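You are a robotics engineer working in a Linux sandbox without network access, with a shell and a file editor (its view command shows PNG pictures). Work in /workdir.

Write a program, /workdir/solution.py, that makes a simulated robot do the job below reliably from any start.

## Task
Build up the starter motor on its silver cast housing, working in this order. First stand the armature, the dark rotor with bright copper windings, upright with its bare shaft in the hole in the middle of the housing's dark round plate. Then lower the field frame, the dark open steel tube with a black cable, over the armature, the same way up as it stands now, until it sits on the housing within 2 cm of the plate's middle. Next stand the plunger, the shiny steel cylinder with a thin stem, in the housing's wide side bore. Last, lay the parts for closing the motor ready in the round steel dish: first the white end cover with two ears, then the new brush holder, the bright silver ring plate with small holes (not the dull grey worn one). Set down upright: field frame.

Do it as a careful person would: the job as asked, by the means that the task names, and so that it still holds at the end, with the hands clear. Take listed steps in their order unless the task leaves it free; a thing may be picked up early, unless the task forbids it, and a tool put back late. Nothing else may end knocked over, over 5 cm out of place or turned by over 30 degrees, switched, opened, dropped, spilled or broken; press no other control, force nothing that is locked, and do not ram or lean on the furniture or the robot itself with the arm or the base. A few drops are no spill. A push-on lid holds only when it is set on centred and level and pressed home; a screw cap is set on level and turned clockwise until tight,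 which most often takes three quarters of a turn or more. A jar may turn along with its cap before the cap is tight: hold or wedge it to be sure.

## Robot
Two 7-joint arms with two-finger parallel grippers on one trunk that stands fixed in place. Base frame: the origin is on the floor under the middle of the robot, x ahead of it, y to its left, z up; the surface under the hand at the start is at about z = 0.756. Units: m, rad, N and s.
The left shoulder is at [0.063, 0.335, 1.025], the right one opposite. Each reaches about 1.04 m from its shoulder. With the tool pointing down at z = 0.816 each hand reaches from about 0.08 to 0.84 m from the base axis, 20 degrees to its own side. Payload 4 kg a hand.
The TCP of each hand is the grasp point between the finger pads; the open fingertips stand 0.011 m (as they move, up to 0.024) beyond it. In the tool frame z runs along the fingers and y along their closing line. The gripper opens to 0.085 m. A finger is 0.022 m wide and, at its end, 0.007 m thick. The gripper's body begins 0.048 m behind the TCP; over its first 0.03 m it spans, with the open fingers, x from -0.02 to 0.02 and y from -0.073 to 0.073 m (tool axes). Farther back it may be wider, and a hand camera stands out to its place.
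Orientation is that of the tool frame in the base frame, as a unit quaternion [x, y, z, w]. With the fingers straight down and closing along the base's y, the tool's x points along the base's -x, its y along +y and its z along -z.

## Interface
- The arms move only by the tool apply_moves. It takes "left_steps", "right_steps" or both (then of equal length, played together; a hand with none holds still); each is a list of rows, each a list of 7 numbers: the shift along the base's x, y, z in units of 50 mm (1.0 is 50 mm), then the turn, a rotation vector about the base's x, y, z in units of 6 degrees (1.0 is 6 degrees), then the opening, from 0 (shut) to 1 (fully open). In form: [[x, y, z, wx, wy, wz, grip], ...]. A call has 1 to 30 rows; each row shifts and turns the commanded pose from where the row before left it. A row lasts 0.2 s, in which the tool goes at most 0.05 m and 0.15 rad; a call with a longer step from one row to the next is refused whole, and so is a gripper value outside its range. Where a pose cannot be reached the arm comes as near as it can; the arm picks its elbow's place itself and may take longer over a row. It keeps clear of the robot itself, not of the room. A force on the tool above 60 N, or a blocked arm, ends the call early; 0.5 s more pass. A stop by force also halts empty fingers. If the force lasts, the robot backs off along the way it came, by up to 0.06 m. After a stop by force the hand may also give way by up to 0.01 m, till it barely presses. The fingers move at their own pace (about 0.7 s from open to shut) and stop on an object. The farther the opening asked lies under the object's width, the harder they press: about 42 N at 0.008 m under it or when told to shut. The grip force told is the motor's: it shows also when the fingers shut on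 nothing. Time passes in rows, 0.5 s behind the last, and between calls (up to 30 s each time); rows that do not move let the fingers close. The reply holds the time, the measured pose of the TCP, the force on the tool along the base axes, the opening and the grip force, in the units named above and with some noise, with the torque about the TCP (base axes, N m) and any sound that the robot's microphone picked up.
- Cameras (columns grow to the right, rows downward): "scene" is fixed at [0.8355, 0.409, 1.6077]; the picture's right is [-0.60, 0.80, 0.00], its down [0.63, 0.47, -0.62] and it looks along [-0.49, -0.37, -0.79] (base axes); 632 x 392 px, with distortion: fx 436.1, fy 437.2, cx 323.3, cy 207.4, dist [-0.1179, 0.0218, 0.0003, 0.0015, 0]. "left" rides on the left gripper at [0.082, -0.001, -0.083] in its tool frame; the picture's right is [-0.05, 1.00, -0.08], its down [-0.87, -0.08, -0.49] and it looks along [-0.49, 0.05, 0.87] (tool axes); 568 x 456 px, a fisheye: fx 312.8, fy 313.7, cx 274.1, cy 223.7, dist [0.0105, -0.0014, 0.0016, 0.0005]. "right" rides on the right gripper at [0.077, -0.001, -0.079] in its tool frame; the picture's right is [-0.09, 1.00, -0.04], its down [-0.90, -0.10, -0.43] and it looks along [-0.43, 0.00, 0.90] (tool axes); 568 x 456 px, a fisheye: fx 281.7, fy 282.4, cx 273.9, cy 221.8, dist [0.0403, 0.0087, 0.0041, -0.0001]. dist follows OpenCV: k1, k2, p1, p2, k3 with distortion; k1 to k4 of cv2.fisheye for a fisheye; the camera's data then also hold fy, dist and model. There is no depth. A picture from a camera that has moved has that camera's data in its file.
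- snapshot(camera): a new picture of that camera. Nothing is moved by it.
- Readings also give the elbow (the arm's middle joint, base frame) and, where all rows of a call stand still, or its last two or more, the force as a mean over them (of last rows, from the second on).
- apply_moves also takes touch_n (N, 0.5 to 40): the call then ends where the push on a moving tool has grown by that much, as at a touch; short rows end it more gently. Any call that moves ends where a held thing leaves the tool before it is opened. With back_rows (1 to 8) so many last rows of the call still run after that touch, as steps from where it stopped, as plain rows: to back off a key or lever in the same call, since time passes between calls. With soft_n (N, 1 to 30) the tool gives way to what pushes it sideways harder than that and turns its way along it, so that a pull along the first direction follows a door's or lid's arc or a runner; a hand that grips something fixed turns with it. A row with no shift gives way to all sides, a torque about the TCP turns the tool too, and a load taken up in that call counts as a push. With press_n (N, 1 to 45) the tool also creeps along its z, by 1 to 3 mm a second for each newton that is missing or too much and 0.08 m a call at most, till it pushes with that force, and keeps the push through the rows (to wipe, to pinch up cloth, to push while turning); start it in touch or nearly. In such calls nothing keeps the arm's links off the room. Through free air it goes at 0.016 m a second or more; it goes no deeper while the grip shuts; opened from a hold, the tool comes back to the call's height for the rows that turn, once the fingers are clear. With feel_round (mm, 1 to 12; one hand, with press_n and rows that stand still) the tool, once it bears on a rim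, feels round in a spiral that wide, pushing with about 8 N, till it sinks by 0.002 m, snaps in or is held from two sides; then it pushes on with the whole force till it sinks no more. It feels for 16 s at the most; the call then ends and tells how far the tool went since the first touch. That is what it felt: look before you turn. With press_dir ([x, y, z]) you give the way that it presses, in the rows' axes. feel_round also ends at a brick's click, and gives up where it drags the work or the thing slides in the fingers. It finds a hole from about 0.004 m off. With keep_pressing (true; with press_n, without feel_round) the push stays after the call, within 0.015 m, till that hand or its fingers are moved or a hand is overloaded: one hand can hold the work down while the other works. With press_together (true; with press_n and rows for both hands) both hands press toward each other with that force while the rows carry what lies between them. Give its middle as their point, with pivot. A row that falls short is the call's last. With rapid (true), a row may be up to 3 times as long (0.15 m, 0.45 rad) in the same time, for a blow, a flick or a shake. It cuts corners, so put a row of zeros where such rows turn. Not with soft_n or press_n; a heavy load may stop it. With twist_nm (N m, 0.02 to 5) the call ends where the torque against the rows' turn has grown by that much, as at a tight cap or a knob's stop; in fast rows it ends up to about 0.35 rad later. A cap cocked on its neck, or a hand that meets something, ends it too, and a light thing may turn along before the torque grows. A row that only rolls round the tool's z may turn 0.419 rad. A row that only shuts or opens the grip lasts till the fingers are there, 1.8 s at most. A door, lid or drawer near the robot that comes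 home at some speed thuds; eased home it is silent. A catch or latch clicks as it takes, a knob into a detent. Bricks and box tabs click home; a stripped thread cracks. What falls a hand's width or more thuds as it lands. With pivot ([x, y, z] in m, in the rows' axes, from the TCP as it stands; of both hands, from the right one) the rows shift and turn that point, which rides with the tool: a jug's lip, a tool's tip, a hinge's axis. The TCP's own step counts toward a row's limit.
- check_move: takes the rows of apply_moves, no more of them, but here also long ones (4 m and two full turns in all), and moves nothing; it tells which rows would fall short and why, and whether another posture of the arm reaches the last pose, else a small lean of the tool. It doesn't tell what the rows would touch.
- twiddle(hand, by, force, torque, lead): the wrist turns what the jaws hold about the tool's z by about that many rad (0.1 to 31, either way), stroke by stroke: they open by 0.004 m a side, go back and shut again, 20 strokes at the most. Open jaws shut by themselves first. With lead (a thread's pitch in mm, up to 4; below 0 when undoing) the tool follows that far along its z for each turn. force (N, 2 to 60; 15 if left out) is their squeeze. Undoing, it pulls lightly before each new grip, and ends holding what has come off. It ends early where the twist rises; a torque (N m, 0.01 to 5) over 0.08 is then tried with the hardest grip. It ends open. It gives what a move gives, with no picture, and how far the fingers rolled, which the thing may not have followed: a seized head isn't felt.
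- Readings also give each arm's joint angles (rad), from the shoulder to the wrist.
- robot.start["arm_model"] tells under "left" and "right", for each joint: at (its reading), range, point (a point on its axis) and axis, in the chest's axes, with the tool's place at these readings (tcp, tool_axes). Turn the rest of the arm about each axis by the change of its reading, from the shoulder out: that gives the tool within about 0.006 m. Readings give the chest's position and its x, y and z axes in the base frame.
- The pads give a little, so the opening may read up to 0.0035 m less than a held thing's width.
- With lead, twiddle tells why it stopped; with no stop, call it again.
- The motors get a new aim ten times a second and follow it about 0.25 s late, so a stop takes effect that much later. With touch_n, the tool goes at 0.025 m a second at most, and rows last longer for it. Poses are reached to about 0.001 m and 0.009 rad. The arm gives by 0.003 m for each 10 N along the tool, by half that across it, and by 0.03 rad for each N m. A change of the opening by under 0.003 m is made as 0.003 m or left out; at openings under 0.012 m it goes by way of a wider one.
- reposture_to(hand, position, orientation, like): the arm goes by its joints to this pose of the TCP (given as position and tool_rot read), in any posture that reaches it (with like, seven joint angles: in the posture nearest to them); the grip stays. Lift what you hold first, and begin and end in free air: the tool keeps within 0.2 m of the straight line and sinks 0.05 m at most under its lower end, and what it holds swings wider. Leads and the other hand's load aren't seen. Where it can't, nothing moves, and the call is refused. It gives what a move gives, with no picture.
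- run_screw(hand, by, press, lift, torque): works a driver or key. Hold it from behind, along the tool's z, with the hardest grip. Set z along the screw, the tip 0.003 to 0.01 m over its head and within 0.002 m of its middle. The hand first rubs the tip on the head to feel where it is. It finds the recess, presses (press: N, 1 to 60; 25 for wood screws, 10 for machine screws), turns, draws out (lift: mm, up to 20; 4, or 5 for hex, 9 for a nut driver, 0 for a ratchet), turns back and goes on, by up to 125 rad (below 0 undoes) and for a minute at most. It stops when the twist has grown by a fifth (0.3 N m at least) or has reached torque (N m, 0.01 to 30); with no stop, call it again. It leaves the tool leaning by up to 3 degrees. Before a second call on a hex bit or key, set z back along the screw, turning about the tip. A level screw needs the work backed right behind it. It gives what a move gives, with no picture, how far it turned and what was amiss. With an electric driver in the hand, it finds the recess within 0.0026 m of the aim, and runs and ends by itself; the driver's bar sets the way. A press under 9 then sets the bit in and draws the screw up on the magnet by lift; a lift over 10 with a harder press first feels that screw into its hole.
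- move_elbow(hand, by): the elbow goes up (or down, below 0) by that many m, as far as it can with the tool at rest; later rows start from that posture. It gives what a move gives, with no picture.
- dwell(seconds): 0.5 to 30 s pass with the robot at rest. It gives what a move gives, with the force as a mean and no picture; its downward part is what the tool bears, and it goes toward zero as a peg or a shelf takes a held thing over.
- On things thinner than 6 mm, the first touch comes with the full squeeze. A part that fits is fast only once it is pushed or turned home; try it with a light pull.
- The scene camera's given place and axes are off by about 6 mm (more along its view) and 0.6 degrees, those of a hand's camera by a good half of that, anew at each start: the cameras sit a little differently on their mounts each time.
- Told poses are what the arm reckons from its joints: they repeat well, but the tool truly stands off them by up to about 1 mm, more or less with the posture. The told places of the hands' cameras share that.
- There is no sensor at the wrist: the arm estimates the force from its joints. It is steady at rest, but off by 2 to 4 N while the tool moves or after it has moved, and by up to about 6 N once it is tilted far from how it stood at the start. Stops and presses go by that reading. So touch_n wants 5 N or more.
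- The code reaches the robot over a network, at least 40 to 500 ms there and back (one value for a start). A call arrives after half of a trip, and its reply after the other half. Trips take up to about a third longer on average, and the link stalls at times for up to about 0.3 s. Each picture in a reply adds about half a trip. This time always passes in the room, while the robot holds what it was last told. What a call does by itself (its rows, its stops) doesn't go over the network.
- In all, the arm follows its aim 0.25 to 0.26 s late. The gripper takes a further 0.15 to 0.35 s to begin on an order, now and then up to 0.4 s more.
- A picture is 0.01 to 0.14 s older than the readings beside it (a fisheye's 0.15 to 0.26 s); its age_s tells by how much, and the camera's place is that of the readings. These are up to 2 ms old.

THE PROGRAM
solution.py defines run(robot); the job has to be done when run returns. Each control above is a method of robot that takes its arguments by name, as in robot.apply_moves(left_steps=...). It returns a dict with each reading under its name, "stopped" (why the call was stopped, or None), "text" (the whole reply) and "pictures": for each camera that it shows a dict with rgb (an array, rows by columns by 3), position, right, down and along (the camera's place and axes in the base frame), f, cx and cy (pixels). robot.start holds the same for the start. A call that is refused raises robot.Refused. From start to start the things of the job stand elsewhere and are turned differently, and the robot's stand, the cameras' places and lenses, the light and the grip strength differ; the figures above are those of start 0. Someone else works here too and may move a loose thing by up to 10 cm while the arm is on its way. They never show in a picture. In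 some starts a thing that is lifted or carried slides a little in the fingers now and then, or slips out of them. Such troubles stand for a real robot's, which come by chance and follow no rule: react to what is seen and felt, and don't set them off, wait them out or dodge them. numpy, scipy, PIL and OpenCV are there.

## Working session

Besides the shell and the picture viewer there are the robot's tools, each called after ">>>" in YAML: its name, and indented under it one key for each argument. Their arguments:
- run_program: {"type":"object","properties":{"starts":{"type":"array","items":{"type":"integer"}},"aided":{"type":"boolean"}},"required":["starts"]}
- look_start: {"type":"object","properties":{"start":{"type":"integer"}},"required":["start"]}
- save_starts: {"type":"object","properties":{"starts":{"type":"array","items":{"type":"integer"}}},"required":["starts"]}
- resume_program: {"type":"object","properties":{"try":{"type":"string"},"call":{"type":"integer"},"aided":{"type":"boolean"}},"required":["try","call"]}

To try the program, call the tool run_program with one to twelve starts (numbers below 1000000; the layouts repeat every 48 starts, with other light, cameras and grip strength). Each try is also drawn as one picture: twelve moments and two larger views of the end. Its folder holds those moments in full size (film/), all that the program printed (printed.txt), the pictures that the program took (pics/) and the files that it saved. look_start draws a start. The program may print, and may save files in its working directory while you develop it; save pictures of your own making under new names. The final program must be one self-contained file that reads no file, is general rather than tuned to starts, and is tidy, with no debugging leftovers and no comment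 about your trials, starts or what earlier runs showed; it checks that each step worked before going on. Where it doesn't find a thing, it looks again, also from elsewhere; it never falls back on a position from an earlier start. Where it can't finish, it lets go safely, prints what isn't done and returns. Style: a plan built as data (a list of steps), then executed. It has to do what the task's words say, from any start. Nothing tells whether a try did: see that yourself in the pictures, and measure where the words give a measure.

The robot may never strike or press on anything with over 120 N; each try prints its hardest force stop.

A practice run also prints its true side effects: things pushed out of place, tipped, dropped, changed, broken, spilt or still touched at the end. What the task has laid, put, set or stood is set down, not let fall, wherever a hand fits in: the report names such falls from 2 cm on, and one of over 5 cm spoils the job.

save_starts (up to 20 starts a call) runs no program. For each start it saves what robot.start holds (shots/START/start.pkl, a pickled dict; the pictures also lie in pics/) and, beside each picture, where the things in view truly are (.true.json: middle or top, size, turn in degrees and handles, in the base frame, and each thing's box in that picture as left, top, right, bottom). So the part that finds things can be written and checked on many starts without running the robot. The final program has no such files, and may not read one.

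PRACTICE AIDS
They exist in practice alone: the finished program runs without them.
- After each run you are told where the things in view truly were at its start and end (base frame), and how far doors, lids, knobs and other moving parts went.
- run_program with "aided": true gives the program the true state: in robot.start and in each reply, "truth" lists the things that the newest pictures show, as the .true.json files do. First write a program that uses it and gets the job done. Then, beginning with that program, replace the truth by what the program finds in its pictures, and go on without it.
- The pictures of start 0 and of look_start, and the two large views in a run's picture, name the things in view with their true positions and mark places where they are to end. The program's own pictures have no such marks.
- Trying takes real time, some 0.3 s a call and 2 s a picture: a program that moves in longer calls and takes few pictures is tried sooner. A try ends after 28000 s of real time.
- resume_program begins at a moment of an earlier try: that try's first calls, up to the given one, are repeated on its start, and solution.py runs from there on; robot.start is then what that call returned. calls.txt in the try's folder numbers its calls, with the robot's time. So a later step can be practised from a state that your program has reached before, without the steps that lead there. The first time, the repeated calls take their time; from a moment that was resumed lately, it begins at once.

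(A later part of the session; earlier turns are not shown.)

```bash
cd /workdir/dev; cat p2_vision.py
```

```text
# ---------------------------------------------------------------- the parts' shapes

@dataclass(frozen=True, eq=False)
class Shape:
    """A round part, in mm along its own axis from its foot.

    rims: circles that show as edges (radius, height, tone)
    walls: cylinders whose outline shows (radius, from, to, tone); a lying part is spotted by the first
    solids: cylinders that make up its bulk (radius, from, to, radius of the hollow)
    marks: the circles by which the standing part is spotted (radius, height, tone)
    lugs: what stands out on its own x axis (radius, height, tone, number round the part)
    lumps: balls that cover what is not round (x, y, z, radius)
    Tone is 1 where the inside is lighter than the outside, -1 where it is darker, else 0.
    """
    name: str
    rims: tuple = ()
    walls: tuple = ()
    solids: tuple = ()
    marks: tuple = ()
    lugs: tuple = ()
    lumps: tuple = ()

    @property
    def radius(self):
        return max(solid[0] for solid in self.solids) * MM

    @property
    def height(self):
        return max(solid[2] for solid in self.solids) * MM

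    @property
    def can_lie(self):
        return self.height > 3 * self.radius


PLATE = Shape("housing",
              rims=((7, 82.3, -1), (39.9, 81.6, -1), (31, 86.1, -1), (54.9, 67.6, -1), (60.5, 67, 1)),
              solids=((39, 60, 81.5, 0), (60, 0, 65, 0)),
              marks=((7.3, 82, -1), (40, 79, -1), (60.3, 67, 1)))
BORE = Shape("side bore",
             rims=((19.2, 75.2, -1), (31.5, 75.2, 1)),
             solids=((31.5, 0, 75, 19.2),),
             marks=((19.5, 75, -1), (31.5, 75, 1)))
HOUSING = (PLATE, BORE)
BORE_FROM_PLATE = 115 * MM
ARMATURE = Shape("armature",
                 rims=((8.2, 209, 1), (9.9, 209, -1), (28.9, 146.2, 1), (28.5, 72.8, -1)),
                 walls=((28.3, 74, 145, -1), (15, 175, 195, 0), (13, 202, 208, 0), (6.9, 2, 42, 0)),
                 solids=((6.75, 0, 44, 0), (15.5, 44, 52, 0), (24, 52, 72, 0), (28.5, 72, 147, 0),
                         (26, 147, 168, 0), (15, 168, 196, 0), (13, 201, 209, 0)),
                 marks=((28.5, 75, -1), (28.5, 105, -1), (28.5, 135, -1)))
FRAME = Shape("field frame",
              rims=((35, 135.1, -1), (38.1, 134.7, 0), (38.5, 1.5, -1), (30.5, 28, 1)),
              walls=((38.6, 4, 130, -1),),
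              solids=((38.5, 1, 135, 35), (36, 28, 90, 30.5)),
              marks=((35, 135, -1), (38.5, 100, -1), (38.5, 30, -1)),
              lugs=(47, 121, -1, 1),
              lumps=((46, 0, 121, 11), (55, -5, 100, 8), (57, -9, 75, 8), (60, -12, 50, 8), (68, -15, 25, 8),
                     (88, -19, 12, 8), (108, -22, 8, 8), (125, -25, 8, 8)))
PLUNGER = Shape("plunger",
                rims=((11.3, 35, 0), (11.3, 76, 0)),
                walls=((11.3, 37, 74, 0), (2.5, 1, 18, 0), (5.8, 21, 33, -1), (3, 78, 89, 0), (8, 91, 99, 0)),
                solids=((2.5, 0, 35, 0), (11.3, 35, 76, 0), (3, 76, 100, 0)))
COVER = Shape("end cover",
              rims=((17.1, 37.2, 0), (41.3, 22.5, 1), (42.1, 1, 1)),
              walls=((42, 2, 20, 1),),
              solids=((41.5, 0, 22.5, 0), (17.5, 22, 37.5, 0)),
              marks=((41.5, 22, 1), (42, 8, 1)),
              lugs=(50, 16, 1, 2),
              lumps=((48, 0, 15, 7), (-48, 0, 15, 7)))
HOLDER = Shape("brush holder",
               rims=((37.8, 18.5, 1), (17.7, 18.5, -1)),
               solids=((37.5, 0, 18.5, 0),),
               marks=((37.5, 18.5, 1), (18.2, 18.5, -1)))
DISH = Shape("dish",
             rims=((74.8, 41.8, 0), (64, 13.5, 0)),
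             solids=((64, 0, 13.5, 0), (75, 25, 41.8, 70)),
             marks=((74, 41.5, 0), (64, 13.5, 0)))
SHAPES = (PLATE, BORE, FRAME, ARMATURE, COVER, HOLDER, DISH, PLUNGER)


# ---------------------------------------------------------------- finding the parts

STANDING = (0.02, 0.02, 1e-5, 1e-5, 1e-5, 1e-5)
LYING = (0.02, 0.02, 1e-5, 1e-5, 1e-5, 0.3)
LEVEL = (0.02, 0.02, 0.02, 1e-5, 1e-5, 1e-5)
LOOSE = (0.01, 0.01, 0.01, 0.1, 0.1, 0.1)
PINCHED = (0.005, 0.0003, 0.005, 0.002, 0.05, 0.002)
SEATED = (0.0004, 0.0004, 0.002, 0.005, 0.005, 0.005)
SURE, LIKELY = 0.55, 0.44


def hidden(shape, pose, points, eye):
    """Which points the part at this pose hides from the eye."""
    inward = pose.inverse()
    start = inward(points) / MM
    way = inward(eye) / MM - start
    radius, low, high, hollow = (np.array(shape.solids) + [-0.7, 0.7, -0.7, 0.7]).T[:, :, None]
    crossings = np.sort([(low - start[:, 2]) / way[:, 2], (high - start[:, 2]) / way[:, 2]], 0).clip(0, 1)
    nearest = np.clip(-np.sum(start[:, :2] * way[:, :2], 1) / np.sum(way[:, :2] ** 2, 1), *crossings)
    off_axis = np.linalg.norm(start[:, :2] + np.array([*crossings, nearest])[..., None] * way[:, :2], axis=-1)
    return np.any((crossings[1] > crossings[0]) & (off_axis.min(0) < radius) & (off_axis.max(0) > hollow), 0)


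def distances(shape, pose, points):
    """How far the points are from the bulk of the part at this pose."""
    x, y, z = pose.inverse()(points).T
    radius, low, high, hollow = np.array(shape.solids).T[:, :, None] * MM
    return np.hypot(np.hypot(x, y) - np.hypot(x, y).clip(hollow, radius), z - z.clip(low, high)).min(0)


def outline(shape, pose, eye):
    """Points on the part's edges as the eye sees them, with each edge's run, outside and tone."""
    pieces = []
    for radius, height, tone in shape.rims:
        outside = heading(np.linspace(0, 360, int(12 + 1.3 * radius), endpoint=False))
        pieces.append((outside * radius + height * UP, np.cross(UP, outside), outside, tone))
    local = pose.inverse()(eye) / MM
    for radius, low, high, tone in shape.walls:
        if length(local[:2]) > 1.3 * radius:
            heights = np.linspace(low, high, int(3 + (high - low) / 3))[:, None]
            for side in (1, -1):
                outside = heading(bearing(local) + side * np.degrees(np.arccos(radius / length(local[:2]))))
                pieces.append((outside * radius + heights * UP, UP, outside, tone))
    points, run, outside, tone = np.concatenate([np.broadcast_arrays(*piece) for piece in pieces], 1)
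    return pose(points * MM), run @ pose.axes.T, outside @ pose.axes.T, tone[:, 0]


def in_sight(points, view, things):
    shown = sample(view.clear, view.project(points)[None])[0] > 0.99
    for shape, pose in things:
        shown &= ~hidden(shape, pose, points, view.pose.at)
    return shown


def edges(shape, pose, view, span, others):
    """For the outline's points in sight: the way to the edge found, its strength, and how they move."""
    points, run, outside, tone = outline(shape, pose, view.pose.at)
    shown = in_sight(points, view, [(shape, pose), *others])
    if not shown.any():
        return []
    points, run, outside, tone = (a[shown] for a in (points, run, outside, tone))
    pixel = view.project(points)
    flow = (view.project(points[:, None] + 1e-4 * np.eye(3)) - pixel[:, None]) / 1e-4
    grain = np.maximum(view.focal[0] * 0.6 * MM / np.linalg.norm(points - view.pose.at, axis=1), 1)[:, None]
    tangent = unit(np.einsum("ni,nij->nj", run, flow))
    normal = tangent[:, ::-1] * [1, -1]
    normal *= np.where(np.einsum("ni,nij,nj->n", outside, flow, normal) < 0, -1, 1)[:, None]
    steps = np.arange(-span - 1, span + 1.01, 0.5)
    line = pixel[:, None] + steps[:, None] * (grain * normal)[:, None]
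    profile = np.mean([sample(view.tone, line + aside * tangent[:, None]) for aside in (-1.2, 0, 1.2)], 0)
    fall = profile[:, :-2] - profile[:, 2:]
    strength = np.where(tone[:, None] == 0, np.sqrt(np.mean(fall ** 2, 2)), tone[:, None] * fall.mean(2))
    before, here, after = strength[:, :-2], strength[:, 1:-1], strength[:, 2:]
    peaks = np.where((here >= before) & (here >= after), here, 0)
    best = np.arange(len(points)), np.argmax(peaks * np.exp(-(steps[2:-2] / span) ** 2), 1)
    bend = np.minimum(before[best] - 2 * here[best] + after[best], -1e-6)
    offset = steps[2:-2][best[1]] + np.clip(0.25 * (before[best] - after[best]) / bend, -0.25, 0.25)
    by_shift = np.einsum("nij,nj->ni", flow, normal) / grain
    by_turn = np.cross(points - pose.along(shape.height / 2), by_shift)
    return np.column_stack([offset, peaks[best], by_shift, by_turn])


def fit(shape, pose, views, freedom, others=(), axes=np.eye(3)):
    """Draws the part's pose onto its edges; also tells what share of its outline is borne out.

    freedom holds how far it may shift along the given axes (m) and turn about them (rad).
    """
    both = block_diag(axes, axes)
    stiffness, moved, share = both / np.square(freedom) @ both.T, np.zeros(6), 0.0
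    for span in (6, 4, 3, 2, 2):
        found = np.array([row for view in views for row in edges(shape, pose, view, span, others)])
        if len(found) < 20:
            return pose, 0.0
        offset, sure, slope = found[:, 0], np.clip(found[:, 1] / 0.03, 0, 1) ** 2, found[:, 2:]
        step = np.zeros(6)
        for limit in np.array([1, 0.6, 0.4, 0.3]) * span:
            weight = sure / (1 + ((offset - slope @ step) / limit) ** 2) ** 2
            step = np.linalg.solve(slope.T * weight @ slope + stiffness, slope.T * weight @ offset - stiffness @ moved)
        middle = Pose(pose.along(shape.height / 2))
        pose, moved = middle @ small_motion(step) @ middle.inverse() @ pose, moved + step
        share = float(np.sum(sure * (np.abs(offset - slope @ step) < 1.2)) / (len(found) + 5))
    return pose, share


def on_bench(pose):
    """The freedom of a part that rests on the bench in this pose."""
    return STANDING if abs(pose.z[2]) > 0.7 else LYING


def tones(points, views, things):
    """How light the points are in each view; masked where they are out of sight."""
    return np.ma.array([sample(view.tone, view.project(points)[None])[0].mean(1) for view in views],
                       mask=[~in_sight(points, view, things) for view in views])


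def face_lugs(shape, pose, views, others):
    """The pose turned about its own axis till its x points at a lug."""
    radius, height, tone, number = shape.lugs
    angles = np.arange(0, 360, 3)
    seen = tone * tones(pose((radius * heading(angles) + height * UP) * MM), views, [(shape, pose), *others])
    likeness = np.array([np.percentile(column.compressed(), 15) if column.count() > 1 else seen.min()
                         for column in seen.T])
    likeness = ndimage.uniform_filter1d(likeness.reshape(number, -1).mean(0), 5, mode="wrap")
    return Pose(pose.at, pose.axes @ turn(UP, angles[np.argmax(likeness)]))


class Chart:
    """What some views show on level planes over a patch of the bench."""

    CELL = 0.002

    def __init__(self, views, low, high):
        self.views = views
        self.grid = np.stack(np.mgrid[low[0]:high[0]:self.CELL, low[1]:high[1]:self.CELL], -1)

    def slopes(self, z):
        """Edges on the plane at height z, as complex directions: with their sign, and without."""
        points = np.dstack([self.grid, np.full(self.grid.shape[:2], z)])
        signed, unsigned, seen = 0, 0, 0.3
        for view in self.views:
            pixels = view.project(points)
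            slope = np.gradient(cv2.GaussianBlur(sample(view.tone.mean(2), pixels), (0, 0), 0.7))
            slope = slope[0] + 1j * slope[1]
            slope /= np.abs(slope) + 0.04
            shown = cv2.erode(sample(view.clear, pixels), np.ones((5, 5)))
            signed, unsigned, seen = signed + shown * slope, unsigned + shown * slope ** 2, seen + shown
        return signed / seen, unsigned / seen

    def match(self, slopes, offsets, outside, tone):
        """How well edges at these offsets from each cell, facing these ways, are borne out."""
        facing = outside[:, 0] + 1j * outside[:, 1]
        chart, wanted = (slopes[0], -tone * facing) if tone else (slopes[1], facing ** 2)
        cells = np.round(offsets[:, :2] / self.CELL).astype(int)
        half = np.abs(cells).max()
        kernel = np.zeros((2 * half + 1,) * 2, complex)
        np.add.at(kernel, tuple((cells + half).T), wanted / len(wanted))
        return correlate(chart, kernel, "same", "fft").real

    def peaks(self, score, count):
        cells = np.argwhere(ndimage.maximum_filter(score, 15) == score)
        return [tuple(cell) for cell in cells[np.argsort(-score[tuple(cells.T)])[:count]]]

    def standing(self, shape, level, count=4):
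        """Likely poses of a part that stands on its foot."""
        outside = heading(np.arange(0, 360, 2))
        score = sum(self.match(self.slopes(level + height * MM), outside * radius * MM, outside, tone)
                    for radius, height, tone in shape.marks)
        return [Pose(np.append(self.grid[cell], level)) for cell in self.peaks(score, count)]

    def lying(self, shape, level, count=4):
        """Likely poses of a part that lies on its side, either way round, with its x downward."""
        slopes = self.slopes(level + shape.radius)
        radius, low, high, tone = shape.walls[0]
        half, spread = (high - low) / 2 + 2, np.linspace(-1, 1, 30)[:, None]
        angles, scores = np.arange(0, 180, 7.5), []
        for way in heading(angles):
            across = np.cross(UP, way)
            sides = [(s * across * radius + spread * way * half, s * across) for s in (1, -1)]
            sides += [(s * way * half + spread * across * radius, s * way) for s in (1, -1)]
            offsets, outside = np.concatenate([np.broadcast_arrays(*side) for side in sides], 1)
            scores.append(self.match(slopes, offsets * MM, outside, tone or 1))
        poses = []
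        for cell, flip in product(self.peaks(np.max(scores, 0), count), (0, 180)):
            axes = turn(UP, angles[np.argmax([s[cell] for s in scores])] + flip) @ turn([0, 1, 0], 90)
            poses.append(Pose(np.append(self.grid[cell], level + shape.radius), axes) @ Pose(-(low + high) / 2 * MM * UP))
        return poses
```

```bash
cd /workdir/dev; cat p3_arms.py
```

```text
# ---------------------------------------------------------------- arms

def fingertip_reach(width):
    """How far the fingertips stand beyond the TCP at this opening."""
    return 0.024 - 0.013 * (width / Hand.OPEN) ** 2.5


def gripper_bodies(width):
    """Corners of the gripper's convex pieces in the tool frame, at this opening."""
    half, tip = width / 2, fingertip_reach(width)
    finger = list(product((-0.013, 0.013), (half - 0.002, half + 0.012), (tip - 0.04, tip + 0.002)))
    knuckle = list(product((-0.015, 0.015), (half, half + 0.029), (tip - 0.06, tip - 0.039)))
    link = [(x, y, z) for x in (-0.02, 0.02)
            for y, z in ((half, tip - 0.041), (half + 0.014, tip - 0.04), (0.004, -0.085), (0.076, -0.085))]
    palm = list(product((-0.034, 0.034), (-0.04, 0.04), (-0.09, -0.068)))
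    return [np.array(piece) * [1, side, 1] for piece in (finger, knuckle, link, palm) for side in (1, -1)]


def hand_balls(width):
    """Balls (mm, tool frame) that cover the gripper at this opening, its camera and the wrist."""
    half, tip = width / 2 / MM, fingertip_reach(width) / MM
    finger = [(7, half + 4, tip - 4, 4), (5, half + 6, tip - 20, 7), (7, half + 12, tip - 46, 13)]
    return ([(sx * x, sy * y, z, r) for x, y, z, r in finger for sx in (1, -1) for sy in (1, -1)]
            + [(0, side * (0.6 * half + 28), -62, 21) for side in (1, -1)]
            + [(0, 0, -108, 43), (0, 0, -160, 47), (0, 0, -210, 47), (0, 0, -260, 50),
               (80, 0, -88, 25), (60, 0, -125, 30), (60, 0, -180, 48)])


class Hand:
    """One arm with its gripper, its camera and the part that it holds."""

    OPEN = 0.085
    ROW_TIME = 0.2

    def __init__(self, robot, side, readings):
        self.robot, self.side, self.readings = robot, side, readings
        chest = Pose(np.array(readings["chest position"]), np.array(readings["chest axes"]).T)
        model = readings["arm_model"][side]
        joints = chest([*model["point"][1::2], model["tcp"]])
        self.shoulder, self.links = joints[0], np.linalg.norm(np.diff(joints, axis=0), axis=1)
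        self.sign = np.sign(self.shoulder[1])
        self.home = Pose(self.shoulder + [0.33, 0.2 * self.sign, 0.11], attitude(0))
        self.mount = self.pose.inverse() @ View(readings["pictures"][side], side).told
        self.correction = Pose(np.zeros(3))
        self.opening = self.OPEN
        self.other = None  # the other hand
        self.part = None  # the shape that it holds
        self.grip = None  # how it took that part
        self.hold = None  # that part's pose in the tool frame
        self.claims = []  # tool poses that the other hand has to leave room for

    def read(self, name):
        return np.array(self.readings[f"{self.side}_{name}"], float)

    @property
    def pose(self):
        return Pose(self.read("position"), Rotation.from_quat(self.read("tool_rot")).as_matrix())

    @property
    def width(self):
        return max(float(self.read("gripper_width")), 0.0)

    @property
    def holds(self):
        return bool(self.part) and self.width > self.opening + 0.003

    @property
    def at_home(self):
        return length(self.pose.at - self.home.at) < 0.02

    def look(self):
        picture = self.robot.snapshot(camera=self.side)["pictures"][self.side]
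        view = View(picture, self.side, self.correction)
        for corners in gripper_bodies(self.width):
            view.blank(self.pose(corners))
        view.blank_balls(self.other.balls(self.other.pose, self.other.width))
        return view

    def aiming(self, target, axes, distance):
        """The tool pose at which the camera has target in the middle of its picture."""
        return Pose(target - axes @ self.mount.along(distance), axes)

    def joints(self, pose):
        """Where the elbow, held high, and the wrist are with the tool at this pose."""
        upper, fore, hand = self.links
        wrist = pose.along(-hand)
        span, way = length(wrist - self.shoulder), unit(wrist - self.shoulder)
        ahead = (span ** 2 + upper ** 2 - fore ** 2) / (2 * span)
        return self.shoulder + ahead * way + np.sqrt(max(upper ** 2 - ahead ** 2, 1e-4)) * unit(UP - way[2] * way), wrist

    def balls(self, pose, width):
        """Balls that cover the whole arm with the tool at this pose."""
        elbow, wrist = self.joints(pose)
        arm = np.vstack([np.linspace(wrist, elbow, 4), np.linspace(elbow, self.shoulder, 5)[1:], self.shoulder - 0.1 * UP])
        return np.vstack([pose.balls(hand_balls(width)), np.column_stack([arm, np.full(len(arm), 0.062)])])

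    def strain(self, pose):
        """How far the arm's stretch and the wrist's bend and twist are towards their limits (1) there."""
        elbow, wrist = self.joints(pose)
        forearm, reach = wrist - elbow, wrist - self.shoulder
        twist = angle_between(np.cross(reach, UP), swing(pose.z, forearm) @ pose.axes[:, 1])
        return np.abs([(length(reach) - 0.495) / 0.23, angle_between(forearm, pose.z) / 114, twist / 165])

    def coordinates(self, pose):
        """Position, lean and yaw, such that going straight between two keeps the wrist in range."""
        lean = swing(-UP, pose.z)
        outward = bearing(pose.along(-0.15) - self.shoulder)
        yaw = outward + wrap(bearing((lean.T @ pose.axes)[:, 0]) - outward)
        return np.concatenate([pose.at, Rotation.from_matrix(lean).as_rotvec(degrees=True), [yaw]])

    def between(self, start, goal, step, turn_step, eased=False):
        """Poses on the way to goal, at most step (m) and turn_step (degrees) apart."""
        first = self.coordinates(start)
        way = self.coordinates(goal) - first
        count = max(length(way[:3]) / step, length(way[3:]) / turn_step)
        paces = np.ones(max(int(np.ceil(count)), 1))
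        if eased and count > 0.4:
            paces = np.concatenate([[0.5], paces[1:], [0.5]])
        return [Pose(c[:3], Rotation.from_rotvec(c[3:6], degrees=True).as_matrix() @ attitude(c[6]))
                for c in first + np.outer(np.cumsum(paces) / paces.sum(), way)]

    def rows(self, goals, step, turn_step, eased):
        rows, last = [], self.pose
        for goal in goals:
            for here in self.between(last, goal, step, turn_step, eased):
                spin = Rotation.from_matrix(here.axes @ last.axes.T).as_rotvec(degrees=True)
                rows.append([*((here.at - last.at) / 0.05).tolist(), *(spin / 6).tolist(), self.opening / self.OPEN])
                last = here
        return rows

    def still(self, count):
        return [[0.0] * 6 + [self.opening / self.OPEN]] * count

    def play(self, rows, **options):
        """Runs the rows; gives why they were stopped, if they were."""
        for first in range(0, len(rows), 30):
            reply = self.robot.apply_moves(**{f"{self.side}_steps": rows[first:first + 30]}, **options)
            self.readings.update(reply)
            if self.part and not self.holds:
                raise Trouble(f"the {self.part.name} has slipped from the fingers")
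            if reply["stopped"]:
                return reply["stopped"]
        return None

    def reaches(self, *goals):
        step = 0.04
        while len(rows := self.rows(goals, step, 300 * step, eased=False)) > 30:
            step *= 1.3
        try:
            reply = self.robot.check_move(**{f"{self.side}_steps": rows})
        except self.robot.Refused:
            return False
        return f"{self.side} hand would fall short" not in reply

    def go(self, *goals, speed=0.2):
        """Moves through free air and makes sure of arriving."""
        rows = self.rows(goals, speed * self.ROW_TIME, min(8.0, 3.0 + 25 * speed), eased=True)
        if stopped := self.play(rows + self.still(2)):
            raise Trouble(stopped)
        miss = self.pose.inverse() @ goals[-1]
        if length(miss.at) > 0.006 or Rotation.from_matrix(miss.axes).magnitude() > 0.07:
            raise Trouble(f"the {self.side} arm fell short of its aim")

    def feel(self, *goals, force):
        """Moves slowly till something pushes back with that force; tells whether something did."""
        return bool(self.play(self.rows(goals, 0.004, 1.0, eased=False), touch_n=force))

    def set_opening(self, width):
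        self.opening = float(np.clip(width, 0.0, self.OPEN))
        self.play(self.still(4))


# ---------------------------------------------------------------- the bench and what is on it

WORK_AREA = (0.28, -0.72), (1.0, 0.68)


class Scene:
    """The bench and the things of the job, as they were last seen."""

    CLUTTER_HEIGHT = 0.27

    def __init__(self):
        self.bench = 0.756
        self.places = {}
        self.missed = {}  # where the things that have gone missing were before
        self.free = np.zeros(2)  # the stretch of y that the job takes up; clutter may stand beyond it

    def others(self, *shapes):
        return [(shape, pose) for shape, pose in self.places.items() if shape not in shapes]

    def note(self, shape, pose):
        self.places[shape] = pose
        self.free = np.array([min(self.free[0], pose.at[1] - 0.14), max(self.free[1], pose.at[1] + 0.14)])

    def forget(self, *shapes):
        self.missed.update({shape: self.places.pop(shape) for shape in shapes if shape in self.places})

    def spot(self, shape, chart):
        """Looks for the part all over the chart, and notes it if it is there."""
        others = self.others(shape)
        poses = chart.standing(shape, self.bench) if shape.marks else []
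        poses += chart.lying(shape, self.bench) if shape.can_lie else []
        if shape is BORE and PLATE in self.places:
            poses = [p for p in poses if abs(length(p.at - self.places[PLATE].at) - BORE_FROM_PLATE) < 0.01]
        found = [fit(shape, pose, chart.views, on_bench(pose), others) for pose in poses]
        found = [(pose, share) for pose, share in found if share > SURE]
        if shape is HOLDER:
            face = 0.028 * heading(np.arange(0, 360, 10)) + HOLDER.height * UP
            found = [(pose, share + tones(pose(face), chart.views, others).mean()) for pose, share in found]
        if found:
            pose = max(found, key=lambda item: item[1])[0]
            self.note(shape, face_lugs(shape, pose, chart.views, others) if shape.lugs else pose)
        return bool(found)

    def gaps(self, hand, balls, skip=()):
        """How far each ball is from the bench, the parts, the other arm and any clutter to the sides."""
        points, (x, y, z), other = balls[:, :3], balls[:, :3].T, hand.other
        lumps = np.vstack([pose.balls(shape.lumps) for shape, pose in self.places.items()]
                          + [other.balls(pose, other.width) + [0, 0, 0, 0.02] for pose in (other.pose, *other.claims)])
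        clutter = np.max([np.minimum(y - self.free[0], self.free[1] - y), WORK_AREA[0][0] - x,
                          z - self.bench - self.CLUTTER_HEIGHT, balls[:, 3] + 0.008], 0)
        gaps = [z - self.bench, (cdist(points, lumps[:, :3]) - lumps[:, 3]).min(1), clutter]
        gaps += [distances(shape, pose, points) for shape, pose in self.others(*skip)]
        return np.min(gaps, 0) - balls[:, 3]

    def cost(self, hand, pose, width, skip=()):
        """How awkward this tool pose is; infinite where it is out of reach or touches something."""
        strain = hand.strain(pose)
        if strain.max() > 1:
            return np.inf
        balls = hand.balls(pose, width)
        gaps = self.gaps(hand, balls, skip)
        if gaps.min() < 0:
            return np.inf
        return np.sum(0.3 * strain ** 2 + 2 * strain ** 8) + np.sum(np.maximum(1 - gaps / balls[:, 3], 0) ** 2)

    def room(self, hand, pose):
        """The least gap round the arm and its load at this pose; below 0 where it is out of reach."""
        if hand.strain(pose).max() > 1.03:
            return -1.0
        balls = [hand.balls(pose, max(hand.opening, hand.width))]
        if hand.part:
            rims = [(*point[:2], z, 0) for radius, *ends in hand.part.solids for z in ends
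                    for point in radius * heading(np.arange(0, 360, 45))]
            balls.append((pose @ hand.hold).balls([*rims, *hand.part.lumps]))
        return self.gaps(hand, np.vstack(balls)).min()

    def route(self, hand, goal):
        """The lowest way to goal that keeps the arm and its load well clear of everything."""
        start, routes = hand.pose, []
        for z in np.arange(min(start.at[2], goal.at[2], self.bench + 0.4), self.bench + 0.52, 0.025):
            ends = [pose.at_height(max(z, pose.at[2])) for pose in (start, goal)]
            routes.append((min(self.room(hand, pose) for pose in hand.between(*ends, 0.02, 8)), [*ends, goal]))
            if routes[-1][0] > 0.02:
                break
        room, route = max(routes, key=lambda item: item[0])
        return route if room > 0.005 else None
```

```bash
cd /workdir/dev; cat p4_job.py; cat p9_debug.py
```

```text
# ---------------------------------------------------------------- the plan

ALL_ROUND = tuple(range(0, 360, 15))


@dataclass(frozen=True)
class Grip:
    """A way to take a part, in mm and degrees.

    The fingers cross the part's axis at height, where it is width across, and reach depth beyond it.
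    They lean from its axis by pitch and may come from any of the sides round it; cost ranks the grips.
    """
    height: float
    width: float
    depth: float
    pitch: float = 0
    sides: tuple = ALL_ROUND
    cost: float = 0

    @property
    def opening(self):
        return min((self.width + 28) * MM, Hand.OPEN)

    def tool(self, side):
        """The tool's pose in the part's frame."""
        crossing = Pose(self.height * MM * UP, attitude(side, self.pitch))
        return Pose(crossing.along(self.depth * MM - fingertip_reach(self.width * MM)), crossing.axes)


@dataclass(frozen=True)
class Step:
    """One part to be brought to its seat, in mm and degrees.

    It is to rest with its foot level above the bench and aside from the seat's axis, tipped by tip
    and turned about its own axis by one of spins. It is lowered from stroke above that; the other
    hand watches if it is a close fit. Once let go, it may be off by slack and lean by play.
    """
    words: str
    part: Shape
    seat: Shape
    grips: tuple
    level: float
    stroke: float
    aside: float = 0
    tip: float = 0
    spins: tuple = ALL_ROUND
    close_fit: bool = False
    slack: float = 6
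    play: float = 0

    def goal(self, seat, spin=0):
        across = Pose(seat.at, turn(UP, -60))
        return across @ Pose(np.array([self.aside, 0, self.level]) * MM, turn([0, 1, 0], self.tip) @ turn(UP, spin))


PLAN = [
    Step("stand the armature in the hole of the housing's plate", ARMATURE, PLATE,
         grips=(Grip(185, 31.6, 8), Grip(186, 31.6, 7, -25, cost=0.5),
                Grip(118, 57, 14, -55, cost=3), Grip(118, 57, 14, -75, cost=3)),
         level=40, stroke=50, close_fit=True, play=2),
    Step("lower the field frame over the armature", FRAME, PLATE,
         grips=(Grip(115, 77, 13, -48), Grip(100, 77, 13, -65, cost=1), Grip(80, 77, 13, -75, cost=2)),
         level=82, stroke=180, close_fit=True),
    Step("stand the plunger in the side bore", PLUNGER, BORE,
         grips=tuple(Grip(71, 22.6, depth, way * pitch, (0, 180), cost=0.5 * (way > 0))
                     for depth, pitch in ((1.4, 45), (3, 55), (4.6, 65), (6.2, 75)) for way in (-1, 1)),
         level=18, stroke=68, close_fit=True, slack=9, play=8),
    Step("lay the end cover in the dish", COVER, DISH,
         grips=(Grip(32, 36, 5, 0, (0, 90, 180, 270)), Grip(33, 36, 2.5, -20, cost=1), Grip(33, 36, 1.5, -35, cost=1.5)),
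         level=14, stroke=45, aside=-20.5, spins=(75, 90, 105, 255, 270, 285)),
    Step("lay the new brush holder in the dish", HOLDER, DISH,
         grips=(Grip(17, 75, 9), Grip(17, 75, 9, -25, cost=2)),
         level=36, stroke=45, aside=28, tip=31, slack=15, play=6),
]

SURVEY = [(0.42, 0.20, 1.08, 140, 0), (0.58, 0.06, 1.06, 90, -25), (0.66, 0.15, 1.18, 10, -35),
          (0.50, 0.15, 1.06, 10, 0), (0.58, 0.42, 1.08, -10, -25), (0.50, 0.45, 1.09, -70, 5),
          (0.45, 0.30, 1.07, -130, 10)]
HOVER = 0.065 * UP
NUDGES = [np.zeros(3)] * 2 + [size * MM * heading(angle) for size in (0.9, 1.8) for angle in (0, 180, 90, 270)]
ATTEMPTS = 6


# ---------------------------------------------------------------- doing it

class Job:
    """Carries out the steps with both hands."""

    def __init__(self, robot):
        readings = dict(robot.start)
        self.hands = left, right = Hand(robot, "left", readings), Hand(robot, "right", readings)
        left.other, right.other = right, left
        self.scene = Scene()

    def travel(self, hand, goal):
        route = self.scene.route(hand, goal)
        if not route or not hand.reaches(*route):
            raise Trouble(f"the {hand.side} arm has no free way")
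        hand.go(*route, speed=0.12 if hand.part else 0.22)

    def withdraw(self, *hands):
        for hand in hands:
            if not hand.at_home:
                self.travel(hand, hand.home)

    # Looking

    def survey(self):
        """Looks the bench over with both hands, calibrates their cameras and finds the things."""
        scene, views = self.scene, []
        for hand in self.hands:
            self.withdraw(hand.other)
            for x, y, z, yaw, pitch in SURVEY:
                hand.go(Pose(np.array([x, hand.sign * y, z]), attitude(-hand.sign * yaw, pitch)), speed=0.24)
                views.append(hand.look())
        offsets, points = adjust_bundle(views)
        for view, offset in zip(views, offsets):
            view.pose = view.told @ small_motion(offset)
        for hand in self.hands:
            hand.correction = small_motion(offsets[[view.side == hand.side for view in views]].mean(0))
        heights = points[np.abs(points[:, 2] - np.median(points[:, 2])) < 0.004, 2]
        scene.bench = np.median(heights)
        chart = Chart(views, *WORK_AREA)
        for shape in SHAPES:
            scene.spot(shape, chart)
        levels = [fit(shape, pose, views, LEVEL, scene.others(shape))[0].at[2]
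                  for shape, pose in scene.places.items() if pose.z[2] > 0.9]
        lift = np.median([scene.bench, *levels]) - scene.bench
        scene.bench += lift
        for shape, pose in scene.others():
            scene.note(shape, fit(shape, pose.shifted(lift * UP), views, on_bench(pose), scene.others(shape))[0])

    def watch(self, hand, target, across, floor=0.0):
        """Brings the camera, if it can, to where it sees target well and square to the direction across.

        The tool stays at least floor above the bench.
        """
        options = []
        for yaw, pitch, distance in product(range(0, 360, 30), (-70, -55, -40, 0, 20), (0.26, 0.32, 0.4)):
            pose = hand.aiming(target, attitude(yaw, pitch), distance)
            camera = pose @ hand.mount
            cost = self.scene.cost(hand, pose, Hand.OPEN) + 8 * distance + 3 * (camera.z @ across) ** 2 + camera.z[2] ** 2
            if cost < np.inf and pose.at[2] > self.scene.bench + floor and self.scene.room(hand, pose) > 0.025:
                patch = target + 0.02 * heading(np.arange(0, 360, 60))
                blocked = [hidden(shape, place, patch, camera.at) for shape, place in self.scene.others()]
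                options.append((cost + 4 * np.mean(np.any(blocked, 0)), pose))
        hand.opening = Hand.OPEN
        for _, pose in sorted(options, key=lambda option: option[0])[:12]:
            route = self.scene.route(hand, pose)
            if route and hand.reaches(*route):
                hand.go(*route)
                return

    def search(self, shape):
        """Looks for a missing thing: round the place where it was first, then all over the bench."""
        near = self.scene.missed[shape].at[:2] if shape in self.scene.missed else np.mean(WORK_AREA, 0)
        free, views = [hand for hand in self.hands if not hand.part], []
        for target in sorted([near, *product((0.45, 0.72), (-0.4, 0.0, 0.4))], key=lambda spot: length(spot - near)):
            hand = min(free, key=lambda h: length(h.shoulder[:2] - target))
            if hand.other in free:
                self.withdraw(hand.other)
            for angle in (0, 60, 120):
                self.watch(hand, np.append(target, self.scene.bench + 0.1), heading(angle), floor=0.27)
                views.append(hand.look())
            if self.scene.spot(shape, Chart(views, *WORK_AREA)):
                return
        raise Trouble(f"the {shape.name} is nowhere to be seen")

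    def confirm(self, shape, views, load=()):
        """Makes sure that the thing is still where it was noted, and notes its place more exactly."""
        before = self.scene.places[shape]
        pose, share = fit(shape, before, views, on_bench(before), [*self.scene.others(shape), *load])
        if share < LIKELY:
            self.scene.forget(*(HOUSING if shape in HOUSING else [shape]))
            raise Trouble(f"the {shape.name} is not where it was")
        self.scene.note(shape, pose)

    def measure_hold(self, hand, views):
        """Finds how the part sits in the fingers now: it may have slid or swung between them."""
        tool, part = hand.pose, hand.pose @ hand.hold
        swings = np.degrees(0.012 / hand.part.height) * np.array([0, 1, -1, 2, -2])
        found = []
        for slide, angle in product((0, 0.006, 0.012), swings.clip(-16, 16)):
            start = part.turned(turn(tool.axes[:, 1], angle), tool.at).shifted(-slide * UP)
            pose, share = fit(hand.part, start, views, PINCHED, self.scene.others(), tool.axes)
            found.append((share - 3 * length(pose.at - part.at), pose))
        share, pose = max(found, key=lambda item: item[0])
        if share > LIKELY:
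            hand.hold = tool.inverse() @ pose

    def is_seated(self, step, views):
        """Tells whether the part shows in its seat, and notes it there if it does."""
        goal, last = step.goal(self.scene.places[step.seat]), self.scene.missed[step.part]
        goal = Pose(goal.at, swing(last.z, goal.z) @ last.axes)
        starts = [goal] + [goal.turned(turn(heading(angle), step.play), goal.at) for angle in range(0, 360, 60)]
        found = [fit(step.part, start, views, SEATED, self.scene.others(step.part)) for start in starts]
        pose, share = max(found, key=lambda item: item[1])
        seated = share > LIKELY and length(pose.at - goal.at) < step.slack * MM
        if seated:
            self.scene.note(step.part, pose)
        return seated

    # Choosing

    def placings(self, step, hand, hold, opening):
        """The spins with which the hand can bring the part, held so, to its seat; the best first."""
        scene, options = self.scene, []
        later = [scene.places[shape].along(shape.height / 2)[:2] for other in PLAN[PLAN.index(step) + 1:]
                 for shape in (other.part, other.seat) if shape in scene.places and shape is not step.seat]
        skip = (step.part,) if step.close_fit else (step.part, step.seat)
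        for spin in step.spins:
            goal = step.goal(scene.places[step.seat], spin)
            tool = goal @ hold.inverse()
            cost = scene.cost(hand, tool, opening, skip)
            if cost < np.inf and hand.strain(tool.shifted((step.stroke + 15) * MM * UP)).max() < 1:
                if later and step.part.lumps:
                    overhang = cdist(later, goal.balls(step.part.lumps)[:, :2]).min(1)
                    cost += 12 * np.sum(np.maximum(1 - overhang / 0.13, 0) ** 2)
                options.append((cost, spin))
        return sorted(options)

    def choose_grip(self, step):
        """The hand, the grip and the tool's pose on the part that serve best both to take and to put it."""
        place, options = self.scene.places[step.part], []
        for hand, grip in product(self.hands, step.grips):
            for tool in map(grip.tool, grip.sides):
                cost = grip.cost + self.scene.cost(hand, place @ tool, grip.opening, (step.part,))
                if cost < np.inf and hand.strain((place @ tool).shifted(HOVER)).max() < 1:
                    options += [(cost + more, hand, grip, tool, spin)
                                for more, spin in self.placings(step, hand, tool.inverse(), grip.opening)[:3]]
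        for _, hand, grip, tool, spin in sorted(options, key=lambda option: option[0])[:30]:
            take, put = place @ tool, step.goal(self.scene.places[step.seat], spin) @ tool
            over = put.shifted(step.stroke * MM * UP)
            route = self.scene.route(hand, take.shifted(HOVER))
            if route and hand.reaches(*route, take, take.shifted(HOVER), over, put):
                return hand, grip, tool
        raise Trouble(f"neither hand can take the {step.part.name} where it is")

    # Handling

    def take(self, step):
        self.withdraw(*self.hands)
        hand, grip, tool = self.choose_grip(step)
        hand.opening = grip.opening
        self.travel(hand, (self.scene.places[step.part] @ tool).shifted(HOVER))
        if not self.confirm(step.part, [hand.look()]):
            raise Trouble(f"the {step.part.name} is not where it was")
        goal, hand.grip = self.scene.places[step.part] @ tool, grip
        hand.go(goal.shifted(0.75 * HOVER), speed=0.06)
        if hand.feel(goal, force=10):
            raise Trouble(f"the fingers met something on their way to the {step.part.name}")
        hand.go(goal, speed=0.02)
        hand.set_opening((grip.width + 6) * MM)
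        hand.set_opening((grip.width - 15) * MM)
        if abs(hand.width / MM - grip.width) > 4:
            raise Trouble(f"the fingers did not close on the {step.part.name}")
        hand.part, hand.hold = step.part, hand.pose.inverse() @ self.scene.places.pop(step.part)
        return hand

    def centre(self, hand, goal, tolerance):
        """Brings the foot of the held part to goal, correcting what the arm misses by."""
        hand.go(goal @ hand.hold.inverse(), speed=0.04)
        for _ in range(5):
            miss = (goal.at - (hand.pose @ hand.hold).at) * [1, 1, 0]
            if length(miss) < tolerance:
                break
            hand.go(hand.pose.shifted(miss), speed=0.02)

    def sight(self, step, hand):
        """Measures anew where the seat is and how the part is held."""
        views = [hand.look()] + ([hand.other.look()] if step.close_fit else [])
        load = [(hand.part, hand.pose @ hand.hold)]
        self.confirm(step.seat, views, load)
        seat = self.scene.places[step.seat]
        for view in views:
            seen, share = fit(step.seat, seat, [view], STANDING, self.scene.others(step.seat) + load)
            if share > SURE:
                view.pose = view.pose.shifted(seat.at - seen.at)
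        self.measure_hold(hand, views)

    def line_up(self, step, hand, spin, offset):
        """Brings the held part to offset from its goal, by sight; gives that goal."""
        for _ in range(3):
            self.sight(step, hand)
            goal, part = step.goal(self.scene.places[step.seat], spin), hand.pose @ hand.hold
            self.centre(hand, goal.shifted(offset), 0.35 * MM if step.close_fit else MM)
            if angle_between(part.z, goal.z) < 2:
                break
        return goal

    def bring(self, step, hand):
        """Carries the held part to above its seat; gives the spin that it has there."""
        for _, spin in self.placings(step, hand, hand.hold, hand.grip.opening):
            tool = step.goal(self.scene.places[step.seat], spin) @ hand.hold.inverse()
            route = self.scene.route(hand, tool.shifted((step.stroke + 12) * MM * UP))
            if route and hand.reaches(*route, tool):
                hand.go(*route, speed=0.12)
                hand.claims = [tool, tool.shifted(HOVER)]
                return spin
        raise Trouble(f"the {step.part.name} cannot be brought to the {step.seat.name}")

    def put(self, step, hand):
        spin, height = self.bring(step, hand), step.stroke * MM
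        if step.close_fit:
            self.watch(hand.other, (hand.pose @ hand.hold).at, np.cross(UP, hand.pose.axes[:, 1]))
        for tries, nudge in enumerate(NUDGES):
            goal = self.line_up(step, hand, spin, nudge + height * UP)
            touched = hand.feel(hand.pose.shifted(-(height + 0.008) * UP), force=6)
            height = (hand.pose @ hand.hold).at[2] - goal.at[2]
            if touched and height < (2.5 if step.close_fit and tries < 4 else step.slack) * MM:
                return
            height += 4 * MM
            hand.go(hand.pose.shifted(4 * MM * UP), speed=0.02)
        raise Trouble(f"the {step.part.name} does not go down into its seat")

    def release(self, hand):
        """Opens the fingers and lifts them clear."""
        if hand.part:
            self.scene.missed[hand.part] = hand.pose @ hand.hold
        opening, hand.part, hand.grip, hand.claims = hand.grip.opening, None, None, []
        hand.set_opening(max(opening, hand.width + 0.02))
        hand.go(hand.pose.shifted(HOVER), speed=0.06)

    def attempt(self, step):
        for shape in (*HOUSING, step.seat, step.part):
            if shape not in self.scene.places and not any(hand.part is shape for hand in self.hands):
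                self.search(shape)
        self.withdraw(*(hand for hand in self.hands if not hand.part))
        hand = next((hand for hand in self.hands if hand.part), None) or self.take(step)
        self.put(step, hand)
        self.release(hand)

    def carry_out(self, step):
        for _ in range(ATTEMPTS):
            try:
                self.attempt(step)
            except Trouble as trouble:
                print(f"{step.words}: {trouble}")
                for hand in self.hands:
                    if hand.grip and not hand.holds:
                        self.release(hand)
            if step.part in self.scene.missed and step.seat in self.scene.places and not any(h.part for h in self.hands):
                if self.is_seated(step, [hand.look() for hand in self.hands if not hand.at_home]):
                    return
        raise Trouble(f"it did not work in {ATTEMPTS} attempts")


def run(robot):
    job = Job(robot)
    job.survey()
    for step in PLAN:
        job.carry_out(step)
    job.withdraw(*job.hands)


# ---- development logging
import pickle, time as _time, traceback
np.set_printoptions(precision=1, suppress=True, linewidth=200)
_LOG = open('log.txt', 'w'); _D = {'views': [], 'job': None}
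def _log(*a):
    j = _D['job']; print(f"{j.hands[0].readings['t']:6.1f}" if j else '', *a, file=_LOG, flush=True)
def _p(p): return f"{p.at*1000} z{p.z*57.3} x{bearing(p.axes[:,0]):.0f}"
_N = {'armature': 'armature', 'field frame': 'field frame', 'plunger': 'solenoid plunger', 'end cover': 'end cover', 'brush holder': 'brush holder', 'dish': 'steel parts dish', 'housing': 'field frame seat', 'side bore': 'drive housing'}
def _truth(*shapes):
    T = {t['name']: t for t in _D['job'].hands[0].readings.get('truth', [])}
    for s in shapes:
        if _N[s.name] in T: _log('      TRUTH', *[v for k, v in T[_N[s.name]].items() if k in ('name', 'centre', 'top', 'yaw', 'tilt', 'foot_top_z')])
def _wrap(owner, name, after=None, before=None):
    f = getattr(owner, name, None) if owner else globals().get(name)
    if f is None: return
    def g(*a, **k):
        if before: before(*a, **k)
        t = _time.process_time(); r = f(*a, **k); _D['dt'] = _time.process_time() - t
        if after: after(r, *a, **k)
        return r
    setattr(owner, name, g) if owner else globals().__setitem__(name, g)
_FITS = []
def _shares(shape):
    s = sorted((round(q, 2) for sh, q in _FITS if sh is shape), reverse=True)[:6]; _FITS.clear(); return s
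def _look(v, h):
    v.n = len(_D['views']); j = _D['job']
    _D['views'].append((v, {s.name: (p.at, p.axes) for s, p in j.scene.others() + [(x.part, x.pose @ x.hold) for x in j.hands if x.part]}))
    _log('   look', v.n, h.side)
def _play(r, h, rows, **k):
    snd = [h.readings.pop(x) for x in list(h.readings) if 'sound' in x or 'heard' in x]
    _log('      ', h.side[0], len(rows), 'T' if k else ' ', _p(h.pose), 'F', h.read('wrist_force'), f'w{h.width*1000:.1f} e{length(h.joints(h.pose)[0]-h.read("elbow"))*100:.0f}', ('foot ' + _p(h.pose @ h.hold)) if h.part else '', ('touch' if 'as was asked' in r else r) if r else '', *snd)
_wrap(Job, '__init__', lambda r, j, robot: _D.update(job=j))
_wrap(None, 'fit', lambda r, sh, *a, **k: _FITS.append((sh, r[1])))
_wrap(None, 'adjust_bundle', lambda r, V: _log('bundle', len(r[1]), r[0][:7].mean(0)*1000, r[0][7:].mean(0)*1000))
_wrap(Hand, 'look', _look)
_wrap(Hand, 'play', _play)
_wrap(Hand, 'reaches', lambda r, h, *g: r or _log('   NOREACH', h.side, _p(g[-1]), h.strain(g[-1])*100))
_wrap(Scene, 'route', lambda r, s, h, g: r or _log('   NOROUTE', h.side, _p(g)))
_wrap(Scene, 'spot', lambda r, s, sh, c: (_log('spot', sh.name, r and _p(s.places[sh]), _shares(sh), f"{_D['dt']:.1f}s"), _truth(sh)), lambda *a: _FITS.clear())
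_wrap(Job, 'survey', lambda r, j: _log('bench', j.scene.bench, *[f'\n        {s.name} {_p(p)}' for s, p in j.scene.others()]))
_wrap(Job, 'search', None, lambda j, sh, *a: _log('SEARCH', sh.name))
_wrap(Job, 'confirm', lambda r, j, sh, *a: (_log('   confirm', sh.name, _shares(sh), (j.scene.places[sh].at - _D['b'].at)*1000), _truth(sh)), lambda j, sh, *a: (_FITS.clear(), _D.update(b=j.scene.places[sh])))
_wrap(Job, 'measure_hold', lambda r, j, h, v: (_log('   hold', _p(_D['b']), '->', _p(h.hold), _shares(h.part)), _truth(h.part)), lambda j, h, v: (_FITS.clear(), _D.update(b=h.hold)))
_wrap(Job, 'is_seated', lambda r, j, st, v: (_log('SEATED' if r else 'NOT SEATED', st.part.name, _shares(st.part), st.part in j.scene.places and _p(j.scene.places[st.part].shifted(-st.goal(j.scene.places[st.seat]).at))), _truth(st.part, st.seat)), lambda *a: _FITS.clear())
_wrap(Job, 'choose_grip', lambda r, j, st: _log('GRIP', st.part.name, r[0].side, r[1].height, r[1].pitch, _p(j.scene.places[st.part] @ r[2]), f"{_D['dt']:.1f}s"))
_wrap(Trouble, '__init__', lambda r, e, *a: _log('TROUBLE', *a, [round(q, 2) for _, q in _FITS[-1:]]))
_run = run
def run(robot):
    try:
        _run(robot)
    except Exception:
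        _log(traceback.format_exc()); print(traceback.format_exc()[-600:])
    finally:
        _log('END')
        pickle.dump({'bench': _D['job'].scene.bench, 'views': [(v.side, v.pose.at, v.pose.axes, np.packbits(v.clear > .5), pl) for v, pl in _D['views']]}, open('views.pkl', 'wb'))
```

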